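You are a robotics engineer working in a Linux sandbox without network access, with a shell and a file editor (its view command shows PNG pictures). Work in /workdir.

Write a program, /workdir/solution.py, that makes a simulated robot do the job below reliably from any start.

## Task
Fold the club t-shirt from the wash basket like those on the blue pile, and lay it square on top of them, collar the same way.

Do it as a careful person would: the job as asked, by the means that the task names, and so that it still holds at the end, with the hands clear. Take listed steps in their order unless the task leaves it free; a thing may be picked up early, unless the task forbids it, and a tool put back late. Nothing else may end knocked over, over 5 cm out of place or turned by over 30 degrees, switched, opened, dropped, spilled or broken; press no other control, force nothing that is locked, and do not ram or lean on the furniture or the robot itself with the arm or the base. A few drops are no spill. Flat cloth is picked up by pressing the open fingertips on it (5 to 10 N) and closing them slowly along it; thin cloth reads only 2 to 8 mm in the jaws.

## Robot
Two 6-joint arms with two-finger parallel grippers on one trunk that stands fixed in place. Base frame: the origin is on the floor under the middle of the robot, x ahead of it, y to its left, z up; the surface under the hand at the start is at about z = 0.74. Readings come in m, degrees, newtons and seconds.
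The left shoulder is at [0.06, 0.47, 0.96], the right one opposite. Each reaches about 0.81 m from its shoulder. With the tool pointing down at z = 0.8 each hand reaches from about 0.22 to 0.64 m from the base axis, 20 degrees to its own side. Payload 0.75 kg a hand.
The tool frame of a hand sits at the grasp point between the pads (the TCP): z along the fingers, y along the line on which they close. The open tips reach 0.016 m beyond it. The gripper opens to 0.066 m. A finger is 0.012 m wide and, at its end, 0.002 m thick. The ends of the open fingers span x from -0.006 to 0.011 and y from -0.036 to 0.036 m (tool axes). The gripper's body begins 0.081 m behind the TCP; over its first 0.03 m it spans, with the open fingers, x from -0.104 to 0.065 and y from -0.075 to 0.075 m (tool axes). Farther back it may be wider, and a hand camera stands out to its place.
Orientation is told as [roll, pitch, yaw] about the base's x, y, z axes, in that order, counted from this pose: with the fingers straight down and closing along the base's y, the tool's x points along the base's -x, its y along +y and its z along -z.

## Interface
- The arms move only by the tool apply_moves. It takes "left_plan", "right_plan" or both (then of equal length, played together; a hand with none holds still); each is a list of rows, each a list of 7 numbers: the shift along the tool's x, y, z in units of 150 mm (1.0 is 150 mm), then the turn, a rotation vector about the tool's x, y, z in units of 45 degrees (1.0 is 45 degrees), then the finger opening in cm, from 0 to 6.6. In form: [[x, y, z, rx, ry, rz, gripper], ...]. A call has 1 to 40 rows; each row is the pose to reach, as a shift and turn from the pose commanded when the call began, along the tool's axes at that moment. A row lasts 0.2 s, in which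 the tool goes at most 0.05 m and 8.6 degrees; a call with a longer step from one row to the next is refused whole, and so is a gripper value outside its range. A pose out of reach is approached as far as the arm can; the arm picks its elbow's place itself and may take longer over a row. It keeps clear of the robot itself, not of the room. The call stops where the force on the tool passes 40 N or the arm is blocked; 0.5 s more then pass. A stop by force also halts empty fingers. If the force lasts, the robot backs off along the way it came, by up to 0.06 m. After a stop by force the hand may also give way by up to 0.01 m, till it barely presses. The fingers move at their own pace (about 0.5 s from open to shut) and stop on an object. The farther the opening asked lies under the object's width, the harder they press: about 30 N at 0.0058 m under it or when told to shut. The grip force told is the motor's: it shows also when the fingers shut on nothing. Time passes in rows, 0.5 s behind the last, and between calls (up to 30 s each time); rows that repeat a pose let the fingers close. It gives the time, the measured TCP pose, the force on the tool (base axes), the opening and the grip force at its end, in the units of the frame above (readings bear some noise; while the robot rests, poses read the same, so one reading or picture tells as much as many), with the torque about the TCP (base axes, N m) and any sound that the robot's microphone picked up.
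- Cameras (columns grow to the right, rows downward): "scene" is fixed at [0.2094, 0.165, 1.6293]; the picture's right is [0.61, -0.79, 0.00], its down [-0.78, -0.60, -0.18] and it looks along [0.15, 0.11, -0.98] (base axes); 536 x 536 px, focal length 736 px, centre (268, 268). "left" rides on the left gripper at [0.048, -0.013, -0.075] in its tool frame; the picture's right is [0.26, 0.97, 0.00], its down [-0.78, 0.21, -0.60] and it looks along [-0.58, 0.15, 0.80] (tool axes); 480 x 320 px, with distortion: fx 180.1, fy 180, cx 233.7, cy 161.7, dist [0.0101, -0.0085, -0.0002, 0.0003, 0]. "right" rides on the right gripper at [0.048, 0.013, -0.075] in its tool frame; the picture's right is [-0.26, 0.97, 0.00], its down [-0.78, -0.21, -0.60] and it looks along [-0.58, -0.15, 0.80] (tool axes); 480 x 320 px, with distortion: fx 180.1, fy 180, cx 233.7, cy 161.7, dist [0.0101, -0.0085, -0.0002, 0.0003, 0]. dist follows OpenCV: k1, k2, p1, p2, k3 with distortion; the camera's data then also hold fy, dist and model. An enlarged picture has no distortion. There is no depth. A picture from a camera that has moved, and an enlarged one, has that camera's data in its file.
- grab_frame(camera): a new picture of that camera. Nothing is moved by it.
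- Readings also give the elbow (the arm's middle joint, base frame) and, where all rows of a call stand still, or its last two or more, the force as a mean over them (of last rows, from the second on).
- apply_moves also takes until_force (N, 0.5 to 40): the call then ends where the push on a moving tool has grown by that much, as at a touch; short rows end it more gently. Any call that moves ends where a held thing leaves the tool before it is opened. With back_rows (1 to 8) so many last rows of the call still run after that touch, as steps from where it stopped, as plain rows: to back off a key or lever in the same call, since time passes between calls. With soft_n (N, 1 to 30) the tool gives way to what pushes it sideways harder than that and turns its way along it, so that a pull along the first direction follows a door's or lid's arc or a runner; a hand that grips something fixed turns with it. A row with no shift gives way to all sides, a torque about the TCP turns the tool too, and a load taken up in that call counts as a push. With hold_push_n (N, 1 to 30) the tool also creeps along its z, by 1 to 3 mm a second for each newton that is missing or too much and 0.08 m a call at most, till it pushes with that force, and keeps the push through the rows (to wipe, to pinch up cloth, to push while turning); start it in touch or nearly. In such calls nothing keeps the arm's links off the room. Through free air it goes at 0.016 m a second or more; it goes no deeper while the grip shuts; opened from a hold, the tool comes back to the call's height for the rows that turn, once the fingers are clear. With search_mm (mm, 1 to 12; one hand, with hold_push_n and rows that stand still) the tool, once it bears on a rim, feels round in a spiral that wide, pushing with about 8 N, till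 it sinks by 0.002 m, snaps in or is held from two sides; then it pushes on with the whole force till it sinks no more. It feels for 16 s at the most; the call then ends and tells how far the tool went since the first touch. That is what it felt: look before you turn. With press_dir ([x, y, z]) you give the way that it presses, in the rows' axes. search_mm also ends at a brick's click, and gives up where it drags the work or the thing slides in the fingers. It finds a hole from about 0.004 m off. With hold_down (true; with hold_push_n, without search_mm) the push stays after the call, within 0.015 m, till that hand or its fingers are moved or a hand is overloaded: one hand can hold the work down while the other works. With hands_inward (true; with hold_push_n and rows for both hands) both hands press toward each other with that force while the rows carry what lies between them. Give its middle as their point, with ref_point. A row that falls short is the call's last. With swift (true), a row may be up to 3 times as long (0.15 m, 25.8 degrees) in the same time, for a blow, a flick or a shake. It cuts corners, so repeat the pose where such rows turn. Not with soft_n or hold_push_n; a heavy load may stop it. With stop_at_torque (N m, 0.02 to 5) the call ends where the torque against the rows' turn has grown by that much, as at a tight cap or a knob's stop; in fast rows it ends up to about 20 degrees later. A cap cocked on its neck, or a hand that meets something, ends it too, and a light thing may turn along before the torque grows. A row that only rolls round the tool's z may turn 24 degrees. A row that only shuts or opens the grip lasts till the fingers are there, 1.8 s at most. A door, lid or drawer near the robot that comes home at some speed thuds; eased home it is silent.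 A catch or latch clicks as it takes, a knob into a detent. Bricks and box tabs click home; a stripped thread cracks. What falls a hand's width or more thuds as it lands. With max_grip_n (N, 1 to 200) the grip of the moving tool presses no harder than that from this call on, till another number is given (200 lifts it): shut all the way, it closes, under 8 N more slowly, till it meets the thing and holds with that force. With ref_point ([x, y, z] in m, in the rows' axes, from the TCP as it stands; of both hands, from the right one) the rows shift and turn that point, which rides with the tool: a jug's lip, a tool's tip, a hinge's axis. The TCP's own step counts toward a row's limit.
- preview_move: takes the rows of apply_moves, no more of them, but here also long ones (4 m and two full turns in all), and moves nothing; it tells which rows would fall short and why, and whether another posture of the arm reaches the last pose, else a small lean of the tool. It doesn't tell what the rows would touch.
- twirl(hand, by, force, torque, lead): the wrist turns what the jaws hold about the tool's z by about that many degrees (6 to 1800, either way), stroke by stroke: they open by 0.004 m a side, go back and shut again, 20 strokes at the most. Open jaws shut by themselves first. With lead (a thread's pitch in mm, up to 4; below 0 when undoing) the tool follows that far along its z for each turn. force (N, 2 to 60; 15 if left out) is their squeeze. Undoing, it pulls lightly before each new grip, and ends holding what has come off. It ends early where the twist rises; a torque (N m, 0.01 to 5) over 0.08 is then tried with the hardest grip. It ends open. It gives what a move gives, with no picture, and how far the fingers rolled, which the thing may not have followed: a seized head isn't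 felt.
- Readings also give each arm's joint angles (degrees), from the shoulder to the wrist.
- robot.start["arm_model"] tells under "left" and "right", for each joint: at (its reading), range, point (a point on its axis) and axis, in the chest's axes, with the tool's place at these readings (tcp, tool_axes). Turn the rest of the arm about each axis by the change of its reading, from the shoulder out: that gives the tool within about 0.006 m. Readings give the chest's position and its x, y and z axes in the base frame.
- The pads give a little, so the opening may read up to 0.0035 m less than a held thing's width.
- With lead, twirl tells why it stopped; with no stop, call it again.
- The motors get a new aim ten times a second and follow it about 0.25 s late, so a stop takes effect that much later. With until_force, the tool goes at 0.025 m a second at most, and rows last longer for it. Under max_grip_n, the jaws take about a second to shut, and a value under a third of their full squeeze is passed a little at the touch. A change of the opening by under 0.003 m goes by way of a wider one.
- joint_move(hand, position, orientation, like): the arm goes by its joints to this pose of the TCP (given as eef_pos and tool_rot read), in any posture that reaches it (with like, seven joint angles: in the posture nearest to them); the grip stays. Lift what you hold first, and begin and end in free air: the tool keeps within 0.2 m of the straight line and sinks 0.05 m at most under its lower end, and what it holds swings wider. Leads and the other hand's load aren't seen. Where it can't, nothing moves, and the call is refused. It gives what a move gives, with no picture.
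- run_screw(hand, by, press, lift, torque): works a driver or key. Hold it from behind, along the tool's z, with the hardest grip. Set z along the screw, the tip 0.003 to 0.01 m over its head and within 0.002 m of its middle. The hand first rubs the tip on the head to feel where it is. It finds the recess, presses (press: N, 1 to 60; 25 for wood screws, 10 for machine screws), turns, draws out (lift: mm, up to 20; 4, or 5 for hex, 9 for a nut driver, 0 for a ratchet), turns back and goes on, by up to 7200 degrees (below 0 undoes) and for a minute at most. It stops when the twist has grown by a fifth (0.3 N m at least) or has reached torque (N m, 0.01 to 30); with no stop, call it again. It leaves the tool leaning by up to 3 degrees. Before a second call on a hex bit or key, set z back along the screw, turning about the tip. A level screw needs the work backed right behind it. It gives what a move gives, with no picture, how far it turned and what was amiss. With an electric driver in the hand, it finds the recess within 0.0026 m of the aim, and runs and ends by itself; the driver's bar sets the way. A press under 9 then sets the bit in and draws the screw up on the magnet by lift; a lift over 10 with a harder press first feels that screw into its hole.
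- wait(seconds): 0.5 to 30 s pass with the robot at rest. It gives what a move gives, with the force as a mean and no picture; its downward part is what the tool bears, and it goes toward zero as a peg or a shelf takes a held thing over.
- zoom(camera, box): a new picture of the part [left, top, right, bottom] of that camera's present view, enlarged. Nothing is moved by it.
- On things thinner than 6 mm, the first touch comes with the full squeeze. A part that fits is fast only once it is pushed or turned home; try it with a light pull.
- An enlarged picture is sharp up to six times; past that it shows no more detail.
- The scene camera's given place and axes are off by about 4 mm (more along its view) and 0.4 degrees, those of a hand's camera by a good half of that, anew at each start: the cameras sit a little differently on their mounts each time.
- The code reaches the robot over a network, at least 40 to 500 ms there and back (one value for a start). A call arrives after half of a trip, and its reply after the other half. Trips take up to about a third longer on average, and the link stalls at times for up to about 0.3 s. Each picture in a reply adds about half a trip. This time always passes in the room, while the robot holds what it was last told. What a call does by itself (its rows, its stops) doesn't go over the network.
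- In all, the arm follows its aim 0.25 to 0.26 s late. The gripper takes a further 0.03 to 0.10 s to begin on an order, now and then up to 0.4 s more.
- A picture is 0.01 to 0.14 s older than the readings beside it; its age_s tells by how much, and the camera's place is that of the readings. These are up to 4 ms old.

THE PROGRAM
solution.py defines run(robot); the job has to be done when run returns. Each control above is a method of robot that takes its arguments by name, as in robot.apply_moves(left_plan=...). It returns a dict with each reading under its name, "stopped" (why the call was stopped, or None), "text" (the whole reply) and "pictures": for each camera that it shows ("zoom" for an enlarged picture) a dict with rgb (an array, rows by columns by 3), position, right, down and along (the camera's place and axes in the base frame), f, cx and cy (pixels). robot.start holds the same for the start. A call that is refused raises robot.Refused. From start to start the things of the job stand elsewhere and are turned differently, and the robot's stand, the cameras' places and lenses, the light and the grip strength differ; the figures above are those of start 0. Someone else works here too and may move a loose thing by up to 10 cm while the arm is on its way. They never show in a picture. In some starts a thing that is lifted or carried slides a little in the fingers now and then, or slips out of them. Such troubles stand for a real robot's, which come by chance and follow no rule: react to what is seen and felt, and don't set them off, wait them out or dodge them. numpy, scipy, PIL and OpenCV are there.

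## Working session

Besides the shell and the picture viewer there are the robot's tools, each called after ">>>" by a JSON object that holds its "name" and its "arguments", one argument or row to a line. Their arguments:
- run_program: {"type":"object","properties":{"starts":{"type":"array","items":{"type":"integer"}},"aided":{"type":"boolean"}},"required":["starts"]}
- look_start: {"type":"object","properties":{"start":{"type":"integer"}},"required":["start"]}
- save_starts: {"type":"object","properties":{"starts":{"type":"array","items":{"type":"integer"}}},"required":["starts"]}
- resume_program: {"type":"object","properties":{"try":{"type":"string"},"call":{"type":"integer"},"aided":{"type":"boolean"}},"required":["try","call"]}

Start 0 reads:
clock: 0.0
left_eef_pos: [0.3817, 0.3906, 1.0747]
left_tool_rot: [0.3, 1.1, 0.0]
left_ft_force: [0.5, 0.7, -0.2]
left_torque: [0.03, -0.01, 0.02]
left_finger_gap: 0.066
left_finger_force: 0.0
left_joint angles: [13.9, -4.5, 0.0, 92.5, 0.0, 93.2, 13.9]
left_elbow: [0.095, 0.461, 1.264]
right_eef_pos: [0.2871, -0.0137, 1.0436]
right_tool_rot: [-1.3, 0.7, 0.5]
right_ft_force: [0.4, -0.3, -1.2]
right_torque: [0.01, 0.01, 0.04]
right_finger_gap: 0.066
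right_finger_force: 0.1
right_joint angles: [63.5, 36.0, 0.0, 39.4, 0.1, 106.1, 63.0]
right_elbow: [0.1601, -0.2689, 1.1676]
chest position: [0.0, 0.0, 0.9599]
chest axes: [[1.0, 0.0, 0.0], [0.0, 1.0, 0.0], [0.0, 0.0, 1.0]]
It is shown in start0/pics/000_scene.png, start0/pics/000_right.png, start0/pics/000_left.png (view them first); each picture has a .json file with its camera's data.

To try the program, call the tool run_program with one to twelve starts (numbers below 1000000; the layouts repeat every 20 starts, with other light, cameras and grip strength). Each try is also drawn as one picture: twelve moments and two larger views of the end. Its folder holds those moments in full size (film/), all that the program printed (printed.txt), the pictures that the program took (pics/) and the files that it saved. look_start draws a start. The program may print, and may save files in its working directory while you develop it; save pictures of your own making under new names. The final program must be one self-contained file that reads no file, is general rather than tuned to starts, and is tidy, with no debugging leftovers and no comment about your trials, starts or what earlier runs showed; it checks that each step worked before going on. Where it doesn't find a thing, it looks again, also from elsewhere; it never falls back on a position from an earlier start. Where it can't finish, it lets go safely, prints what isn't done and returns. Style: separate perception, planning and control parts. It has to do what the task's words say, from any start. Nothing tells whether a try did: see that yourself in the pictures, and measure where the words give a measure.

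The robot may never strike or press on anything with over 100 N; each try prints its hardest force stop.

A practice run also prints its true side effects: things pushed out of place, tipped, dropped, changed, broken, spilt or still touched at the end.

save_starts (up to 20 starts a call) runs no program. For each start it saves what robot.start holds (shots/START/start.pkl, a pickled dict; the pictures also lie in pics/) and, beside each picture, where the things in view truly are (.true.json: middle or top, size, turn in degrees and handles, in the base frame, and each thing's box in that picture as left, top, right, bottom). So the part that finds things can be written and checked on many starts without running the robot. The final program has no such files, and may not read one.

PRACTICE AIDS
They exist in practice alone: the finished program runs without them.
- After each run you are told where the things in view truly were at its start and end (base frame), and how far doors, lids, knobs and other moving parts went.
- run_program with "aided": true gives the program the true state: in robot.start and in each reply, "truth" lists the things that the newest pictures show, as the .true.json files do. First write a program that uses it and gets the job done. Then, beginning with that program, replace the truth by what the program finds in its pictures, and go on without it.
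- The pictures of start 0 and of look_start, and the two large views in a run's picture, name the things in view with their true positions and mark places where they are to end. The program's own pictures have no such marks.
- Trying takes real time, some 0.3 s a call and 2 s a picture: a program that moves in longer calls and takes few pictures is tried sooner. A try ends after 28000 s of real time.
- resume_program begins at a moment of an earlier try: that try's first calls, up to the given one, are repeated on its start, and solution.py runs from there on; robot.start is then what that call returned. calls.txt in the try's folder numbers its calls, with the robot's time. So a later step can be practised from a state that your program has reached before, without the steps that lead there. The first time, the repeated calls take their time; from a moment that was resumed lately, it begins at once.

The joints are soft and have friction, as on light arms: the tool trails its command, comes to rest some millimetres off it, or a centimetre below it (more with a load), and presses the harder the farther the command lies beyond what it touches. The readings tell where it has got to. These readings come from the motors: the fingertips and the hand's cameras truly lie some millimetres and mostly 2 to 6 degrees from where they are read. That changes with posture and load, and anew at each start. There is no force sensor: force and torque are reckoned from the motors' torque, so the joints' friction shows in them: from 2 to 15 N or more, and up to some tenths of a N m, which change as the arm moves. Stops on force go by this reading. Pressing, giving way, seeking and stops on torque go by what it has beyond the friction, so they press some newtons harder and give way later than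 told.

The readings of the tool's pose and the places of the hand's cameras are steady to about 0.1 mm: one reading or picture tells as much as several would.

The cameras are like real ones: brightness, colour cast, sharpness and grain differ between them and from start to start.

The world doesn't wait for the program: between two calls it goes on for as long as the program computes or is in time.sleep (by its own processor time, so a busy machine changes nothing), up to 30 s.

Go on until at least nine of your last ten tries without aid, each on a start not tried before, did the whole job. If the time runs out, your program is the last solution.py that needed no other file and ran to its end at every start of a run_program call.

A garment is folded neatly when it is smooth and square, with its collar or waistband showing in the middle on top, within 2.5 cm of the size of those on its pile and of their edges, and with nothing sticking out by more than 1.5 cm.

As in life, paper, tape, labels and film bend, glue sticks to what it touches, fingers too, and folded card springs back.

```bash
cd /workdir; ls -laR . | head -50; cat start0/pics/*.json; nproc; free -g; python3 -c "import numpy, scipy, cv2, PIL; print(numpy.__version__, scipy.__version__, cv2.__version__, PIL.__version__)"; python3 --version; pip list 2>/dev/null
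```

```text
.:
total 16
drwxr-xr-x  4 agent agent 4096 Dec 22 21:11 .
drwxr-xr-x 22 root  root  4096 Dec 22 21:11 ..
drwxr-xr-x  2 agent agent 4096 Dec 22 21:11 pics
drwxr-xr-x  3 agent agent 4096 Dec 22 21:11 start0

./pics:
total 8
drwxr-xr-x 2 agent agent 4096 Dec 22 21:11 .
drwxr-xr-x 4 agent agent 4096 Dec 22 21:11 ..

./start0:
total 12
drwxr-xr-x 3 agent agent 4096 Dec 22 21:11 .
drwxr-xr-x 4 agent agent 4096 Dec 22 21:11 ..
drwxr-xr-x 2 agent agent 4096 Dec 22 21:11 pics

./start0/pics:
total 788
drwxr-xr-x 2 agent agent   4096 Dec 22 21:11 .
drwxr-xr-x 3 agent agent   4096 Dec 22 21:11 ..
-rw-r--r-- 1 agent agent    277 Jan  1  1970 000_left.json
-rw-r--r-- 1 agent agent 228085 Jan  1  1970 000_left.png
-rw-r--r-- 1 agent agent    277 Jan  1  1970 000_right.json
-rw-r--r-- 1 agent agent 193202 Jan  1  1970 000_right.png
-rw-r--r-- 1 agent agent    195 Jan  1  1970 000_scene.json
-rw-r--r-- 1 agent agent 358649 Jan  1  1970 000_scene.png
{"position": [0.3351, 0.3782, 1.1506], "right": [-0.2561, 0.9666, 0.0097], "down": [0.7876, 0.2028, 0.5819], "along": [0.5605, 0.1567, -0.8133], "f": 180.1, "cx": 233.7, "cy": 161.7, "fy": 180.0, "dist": [0.0101, -0.0085, -0.0002, 0.0003, 0], "model": "radial", "age_s": 0.036}{"position": [0.2409, 0.0013, 1.1188], "right": [0.2474, 0.9686, -0.0255], "down": [0.7852, -0.185, 0.591], "along": [0.5676, -0.1662, -0.8063], "f": 180.1, "cx": 233.7, "cy": 161.7, "fy": 180.0, "dist": [0.0101, -0.0085, -0.0002, 0.0003, 0], "model": "radial", "age_s": 0.028}{"position": [0.2094, 0.165, 1.6293], "right": [0.6107, -0.7919, 0.0], "down": [-0.7782, -0.6001, -0.185], "along": [0.1465, 0.113, -0.9827], "f": 736.3, "cx": 268.0, "cy": 268.0, "age_s": 0.089}2
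               total        used        free      shared  buff/cache   available
Mem:               3           0           3           0           0           3
Swap:              0           0           0
2.3.5 1.16.1 4.12.0 12.3.0
Python 3.13.15
```

View /workdir/start0/pics/000_scene.png

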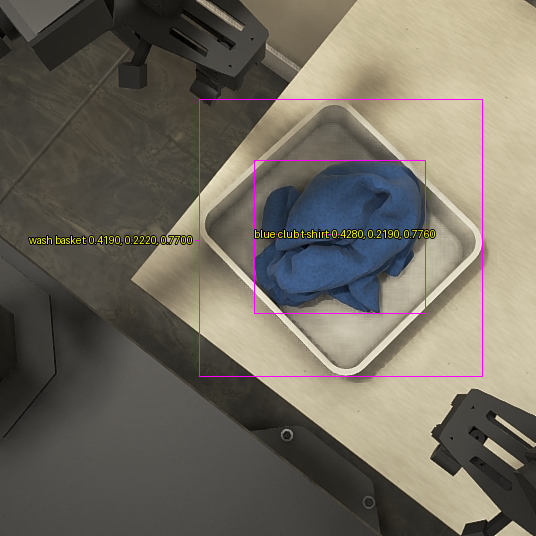

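View /workdir/start0/pics/000_right.png

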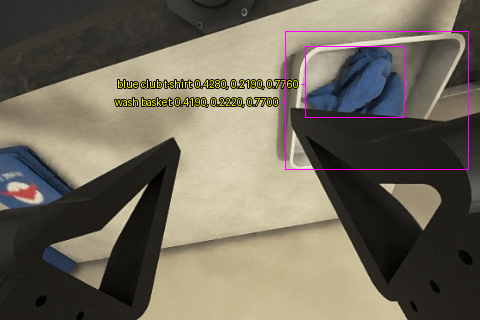

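View /workdir/start0/pics/000_left.png

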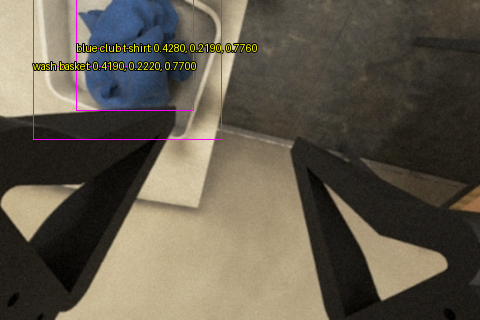

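>>> {"name": "save_starts", "arguments": {
  "starts": [0,1,2,3,4,5,6,7,8,9,10,11,12,13,14,15,16,17,18,19]
}}

```text
shots/0: start.pkl, pics/000_scene.true.json, pics/000_right.true.json, pics/000_left.true.json
shots/1: start.pkl, pics/000_scene.true.json, pics/000_right.true.json, pics/000_left.true.json
shots/2: start.pkl, pics/000_scene.true.json, pics/000_right.true.json, pics/000_left.true.json
shots/3: start.pkl, pics/000_scene.true.json, pics/000_right.true.json, pics/000_left.true.json
shots/4: start.pkl, pics/000_scene.true.json, pics/000_right.true.json, pics/000_left.true.json
shots/5: start.pkl, pics/000_scene.true.json, pics/000_right.true.json, pics/000_left.true.json
shots/6: start.pkl, pics/000_scene.true.json, pics/000_right.true.json, pics/000_left.true.json
shots/7: start.pkl, pics/000_scene.true.json, pics/000_right.true.json, pics/000_left.true.json
shots/8: start.pkl, pics/000_scene.true.json, pics/000_right.true.json, pics/000_left.true.json
shots/9: start.pkl, pics/000_scene.true.json, pics/000_right.true.json, pics/000_left.true.json
shots/10: start.pkl, pics/000_scene.true.json, pics/000_right.true.json, pics/000_left.true.json
shots/11: start.pkl, pics/000_scene.true.json, pics/000_right.true.json, pics/000_left.true.json
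shots/12: start.pkl, pics/000_scene.true.json, pics/000_right.true.json, pics/000_left.true.json
shots/13: start.pkl, pics/000_scene.true.json, pics/000_right.true.json, pics/000_left.true.json
shots/14: start.pkl, pics/000_scene.true.json, pics/000_right.true.json, pics/000_left.true.json
shots/15: start.pkl, pics/000_scene.true.json, pics/000_right.true.json, pics/000_left.true.json
shots/16: start.pkl, pics/000_scene.true.json, pics/000_right.true.json, pics/000_left.true.json
shots/17: start.pkl, pics/000_scene.true.json, pics/000_right.true.json, pics/000_left.true.json
shots/18: start.pkl, pics/000_scene.true.json, pics/000_right.true.json, pics/000_left.true.json
shots/19: start.pkl, pics/000_scene.true.json, pics/000_right.true.json, pics/000_left.true.json
```

>>> {"name": "look_start", "arguments": {
  "start": 1
}}

```text
clock: 0.0
left_eef_pos: [0.4327, 0.3786, 1.0017]
left_tool_rot: [0.3, 1.1, -0.1]
left_ft_force: [-1.2, 0.0, -0.5]
left_torque: [0.0, 0.04, 0.01]
left_finger_gap: 0.066
left_finger_force: 0.0
left_joint angles: [13.8, 6.3, 0.0, 93.4, 0.0, 81.5, 13.7]
left_elbow: [0.1488, 0.4482, 1.252]
right_eef_pos: [0.351, -0.0104, 0.976]
right_tool_rot: [-1.1, 0.7, 0.5]
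right_ft_force: [-0.6, 0.1, -0.7]
right_torque: [0.02, -0.01, 0.01]
right_finger_gap: 0.066
right_finger_force: 0.0
right_joint angles: [57.7, 44.2, 0.0, 37.7, 0.0, 99.5, 57.2]
right_elbow: [0.195, -0.2568, 1.1329]
chest position: [-0.0001, -0.0001, 0.9599]
chest axes: [[1.0, 0.0, 0.0], [0.0, 1.0, 0.0], [0.0, 0.0, 1.0]]
pictures: runs/002_start1/pics/000_scene.png, runs/002_start1/pics/000_right.png, runs/002_start1/pics/000_left.png
```

```bash
cd /workdir; ls shots/0/pics; cat shots/0/pics/*.true.json; echo; python3 -c "
import pickle
s=pickle.load(open('shots/0/start.pkl','rb'))
for k,v in s.items():
    if k!='pictures': print(k,':',v)
for k,v in s['pictures'].items(): print(k,{a:(b if a!='rgb' else b.shape) for a,b in v.items()})
"
python3 -c "
from PIL import Image
for cam,w,h in (('scene',400,400),('right',400,267),('left',400,267)):
    M=Image.new('RGB',(w*5,h*4))
    for i in range(20):
        M.paste(Image.open(f'shots/{i}/pics/000_{cam}.png').resize((w,h)),(w*(i%5),h*(i//5)))
    M.save(f'pics/all_{cam}.png')
"
```

```text
000_left.json
000_left.png
000_left.true.json
000_right.json
000_right.png
000_right.true.json
000_scene.json
000_scene.png
000_scene.true.json
{"time_s": 0.0, "things": [{"name": "blue club t-shirt", "centre": [0.428, 0.219, 0.776], "corners": [[0.378, 0.129, 0.761], [0.523, 0.181, 0.785], [0.419, 0.321, 0.757], [0.32, 0.261, 0.747]], "top_z": 0.845, "own_corners": [[0.397, 0.19, 0.746], [0.416, 0.246, 0.745], [0.411, 0.309, 0.745], [0.458, 0.166, 0.745]], "lies_open": 0.19, "neck": [0.451, 0.279, 0.769], "box": [76, -10, 193, 110]}, {"name": "wash basket", "centre": [0.419, 0.222, 0.77], "size": [0.25, 0.23, 0.06], "yaw": -99.0, "tilt": 0, "foot_top_z": [0.74, 0.8], "box": [33, -11, 221, 139]}]}{"time_s": 0.0, "things": [{"name": "blue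 club t-shirt", "centre": [0.428, 0.219, 0.776], "corners": [[0.378, 0.129, 0.761], [0.523, 0.181, 0.785], [0.419, 0.321, 0.757], [0.32, 0.261, 0.747]], "top_z": 0.845, "own_corners": [[0.397, 0.19, 0.746], [0.416, 0.246, 0.745], [0.411, 0.309, 0.745], [0.458, 0.166, 0.745]], "lies_open": 0.19, "neck": [0.451, 0.279, 0.769], "box": [305, 46, 404, 117]}, {"name": "wash basket", "centre": [0.419, 0.222, 0.77], "size": [0.25, 0.23, 0.06], "yaw": -99.0, "tilt": 0, "foot_top_z": [0.74, 0.8], "box": [285, 31, 468, 169]}]}{"time_s": 0.0, "things": [{"name": "blue club t-shirt", "centre": [0.428, 0.219, 0.776], "corners": [[0.378, 0.129, 0.761], [0.523, 0.181, 0.785], [0.419, 0.321, 0.757], [0.32, 0.261, 0.747]], "top_z": 0.845, "own_corners": [[0.397, 0.19, 0.746], [0.416, 0.246, 0.745], [0.411, 0.309, 0.745], [0.458, 0.166, 0.745]], "lies_open": 0.19, "neck": [0.451, 0.279, 0.769], "box": [254, 160, 425, 313]}, {"name": "wash basket", "centre": [0.419, 0.222, 0.77], "size": [0.25, 0.23, 0.06], "yaw": -99.0, "tilt": 0, "foot_top_z": [0.74, 0.8], "box": [199, 99, 482, 376]}]}
stopped : None
text : clock: 0.0
left_eef_pos: [0.3817, 0.3906, 1.0747]
left_tool_rot: [0.3, 1.1, 0.0]
left_ft_force: [0.5, 0.7, -0.2]
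left_torque: [0.03, -0.01, 0.02]
left_finger_gap: 0.066
left_finger_force: 0.0
left_joint angles: [13.9, -4.5, 0.0, 92.5, 0.0, 93.2, 13.9]
left_elbow: [0.095, 0.461, 1.264]
right_eef_pos: [0.2871, -0.0137, 1.0436]
right_tool_rot: [-1.3, 0.7, 0.5]
right_ft_force: [0.4, -0.3, -1.2]
right_torque: [0.01, 0.01, 0.04]
right_finger_gap: 0.066
right_finger_force: 0.1
right_joint angles: [63.5, 36.0, 0.0, 39.4, 0.1, 106.1, 63.0]
right_elbow: [0.1601, -0.2689, 1.1676]
chest position: [0.0, 0.0, 0.9599]
chest axes: [[1.0, 0.0, 0.0], [0.0, 1.0, 0.0], [0.0, 0.0, 1.0]]
clock : 0.0
left_eef_pos : [0.3817, 0.3906, 1.0747]
left_tool_rot : [0.3, 1.1, 0.0]
left_ft_force : [0.5, 0.7, -0.2]
left_torque : [0.03, -0.01, 0.02]
left_finger_gap : 0.066
left_finger_force : 0.0
left_joint angles : [13.9, -4.5, 0.0, 92.5, 0.0, 93.2, 13.9]
left_elbow : [0.095, 0.461, 1.264]
right_eef_pos : [0.2871, -0.0137, 1.0436]
right_tool_rot : [-1.3, 0.7, 0.5]
right_ft_force : [0.4, -0.3, -1.2]
right_torque : [0.01, 0.01, 0.04]
right_finger_gap : 0.066
right_finger_force : 0.1
right_joint angles : [63.5, 36.0, 0.0, 39.4, 0.1, 106.1, 63.0]
right_elbow : [0.1601, -0.2689, 1.1676]
chest position : [0.0, 0.0, 0.9599]
chest axes : [[1.0, 0.0, 0.0], [0.0, 1.0, 0.0], [0.0, 0.0, 1.0]]
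arm_model : {'left': {'at': [13.89, -4.51, 0.0, 92.46, -0.02, 93.23, 13.86], 'range': [[-175.0, 175.0], [-104.0, 70.0], [0.0, 0.0], [2.0, 178.0], [-175.0, 175.0], [-105.0, 126.0], [-175.0, 175.0]], 'point': [[0.06, 0.47, -0.048], [0.06, 0.47, 0.0], [0.06, 0.47, 0.0], [0.0947, 0.4614, 0.3038], [0.2888, 0.4134, 0.3109], [0.3858, 0.3894, 0.3145], [0.3837, 0.39, 0.2098]], 'axis': [[0.0, 0.0, -1.0], [0.2401, 0.9707, 0.0], [0.0, 0.0, 0.0], [0.2401, 0.9707, 0.0], [-0.9701, 0.2399, -0.0357], [0.2401, 0.9708, 0.0004], [0.02, -0.0053, 0.9998]], 'slides': [False, False, False, False, False, False, False], 'tcp': [0.3819, 0.3905, 0.1148], 'tool_axes': [[-0.9998, -0.0003, 0.0192], [-0.0002, 1.0, 0.0053], [-0.0192, 0.0053, -0.9998]]}, 'right': {'at': [63.5, 36.0, 0.0, 39.42, 0.1, 106.07, 62.99], 'range': [[-175.0, 175.0], [-104.0, 70.0], [0.0, 0.0], [2.0, 178.0], [-175.0, 175.0], [-105.0, 126.0], [-175.0, 175.0]], 'point': [[0.06, -0.47, -0.0481], [0.06, -0.47, 0.0], [0.06, -0.47, 0.0], [0.1602, -0.2691, 0.2077], [0.2465, -0.0959, 0.2581], [0.2897, -0.0092, 0.2833], [0.2883, -0.0116, 0.1786]], 'axis': [[0.0, 0.0, 1.0], [-0.895, 0.4461, 0.0], [0.0, 0.0, 0.0], [-0.895, 0.4461, 0.0], [0.4318, 0.8661, 0.2519], [-0.8952, 0.4457, 0.0017], [-0.0131, -0.0225, -0.9997]], 'slides': [False, False, False, False, False, False, False], 'tcp': [0.2871, -0.0137, 0.0836], 'tool_axes': [[-0.9999, -0.0085, 0.0125], [-0.0087, 0.9997, -0.0223], [-0.0123, -0.0225, -0.9997]]}}
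scene {'position': array([0.2094, 0.165 , 1.6293]), 'right': array([ 0.6107, -0.7919,  0.    ]), 'down': array([-0.7782, -0.6001, -0.185 ]), 'along': array([ 0.1465,  0.113 , -0.9827]), 'f': 736.3, 'cx': 268.0, 'cy': 268.0, 'age_s': 0.089, 'rgb': (536, 536, 3)}
right {'position': array([0.2409, 0.0013, 1.1188]), 'right': array([ 0.2474,  0.9686, -0.0255]), 'down': array([ 0.7852, -0.185 ,  0.591 ]), 'along': array([ 0.5676, -0.1662, -0.8063]), 'f': 180.1, 'cx': 233.7, 'cy': 161.7, 'fy': 180.0, 'dist': array([ 0.0101, -0.0085, -0.0002,  0.0003,  0.    ]), 'model': 'radial', 'age_s': 0.028, 'rgb': (320, 480, 3)}
left {'position': array([0.3351, 0.3782, 1.1506]), 'right': array([-0.2561,  0.9666,  0.0097]), 'down': array([0.7876, 0.2028, 0.5819]), 'along': array([ 0.5605,  0.1567, -0.8133]), 'f': 180.1, 'cx': 233.7, 'cy': 161.7, 'fy': 180.0, 'dist': array([ 0.0101, -0.0085, -0.0002,  0.0003,  0.    ]), 'model': 'radial', 'age_s': 0.036, 'rgb': (320, 480, 3)}
```

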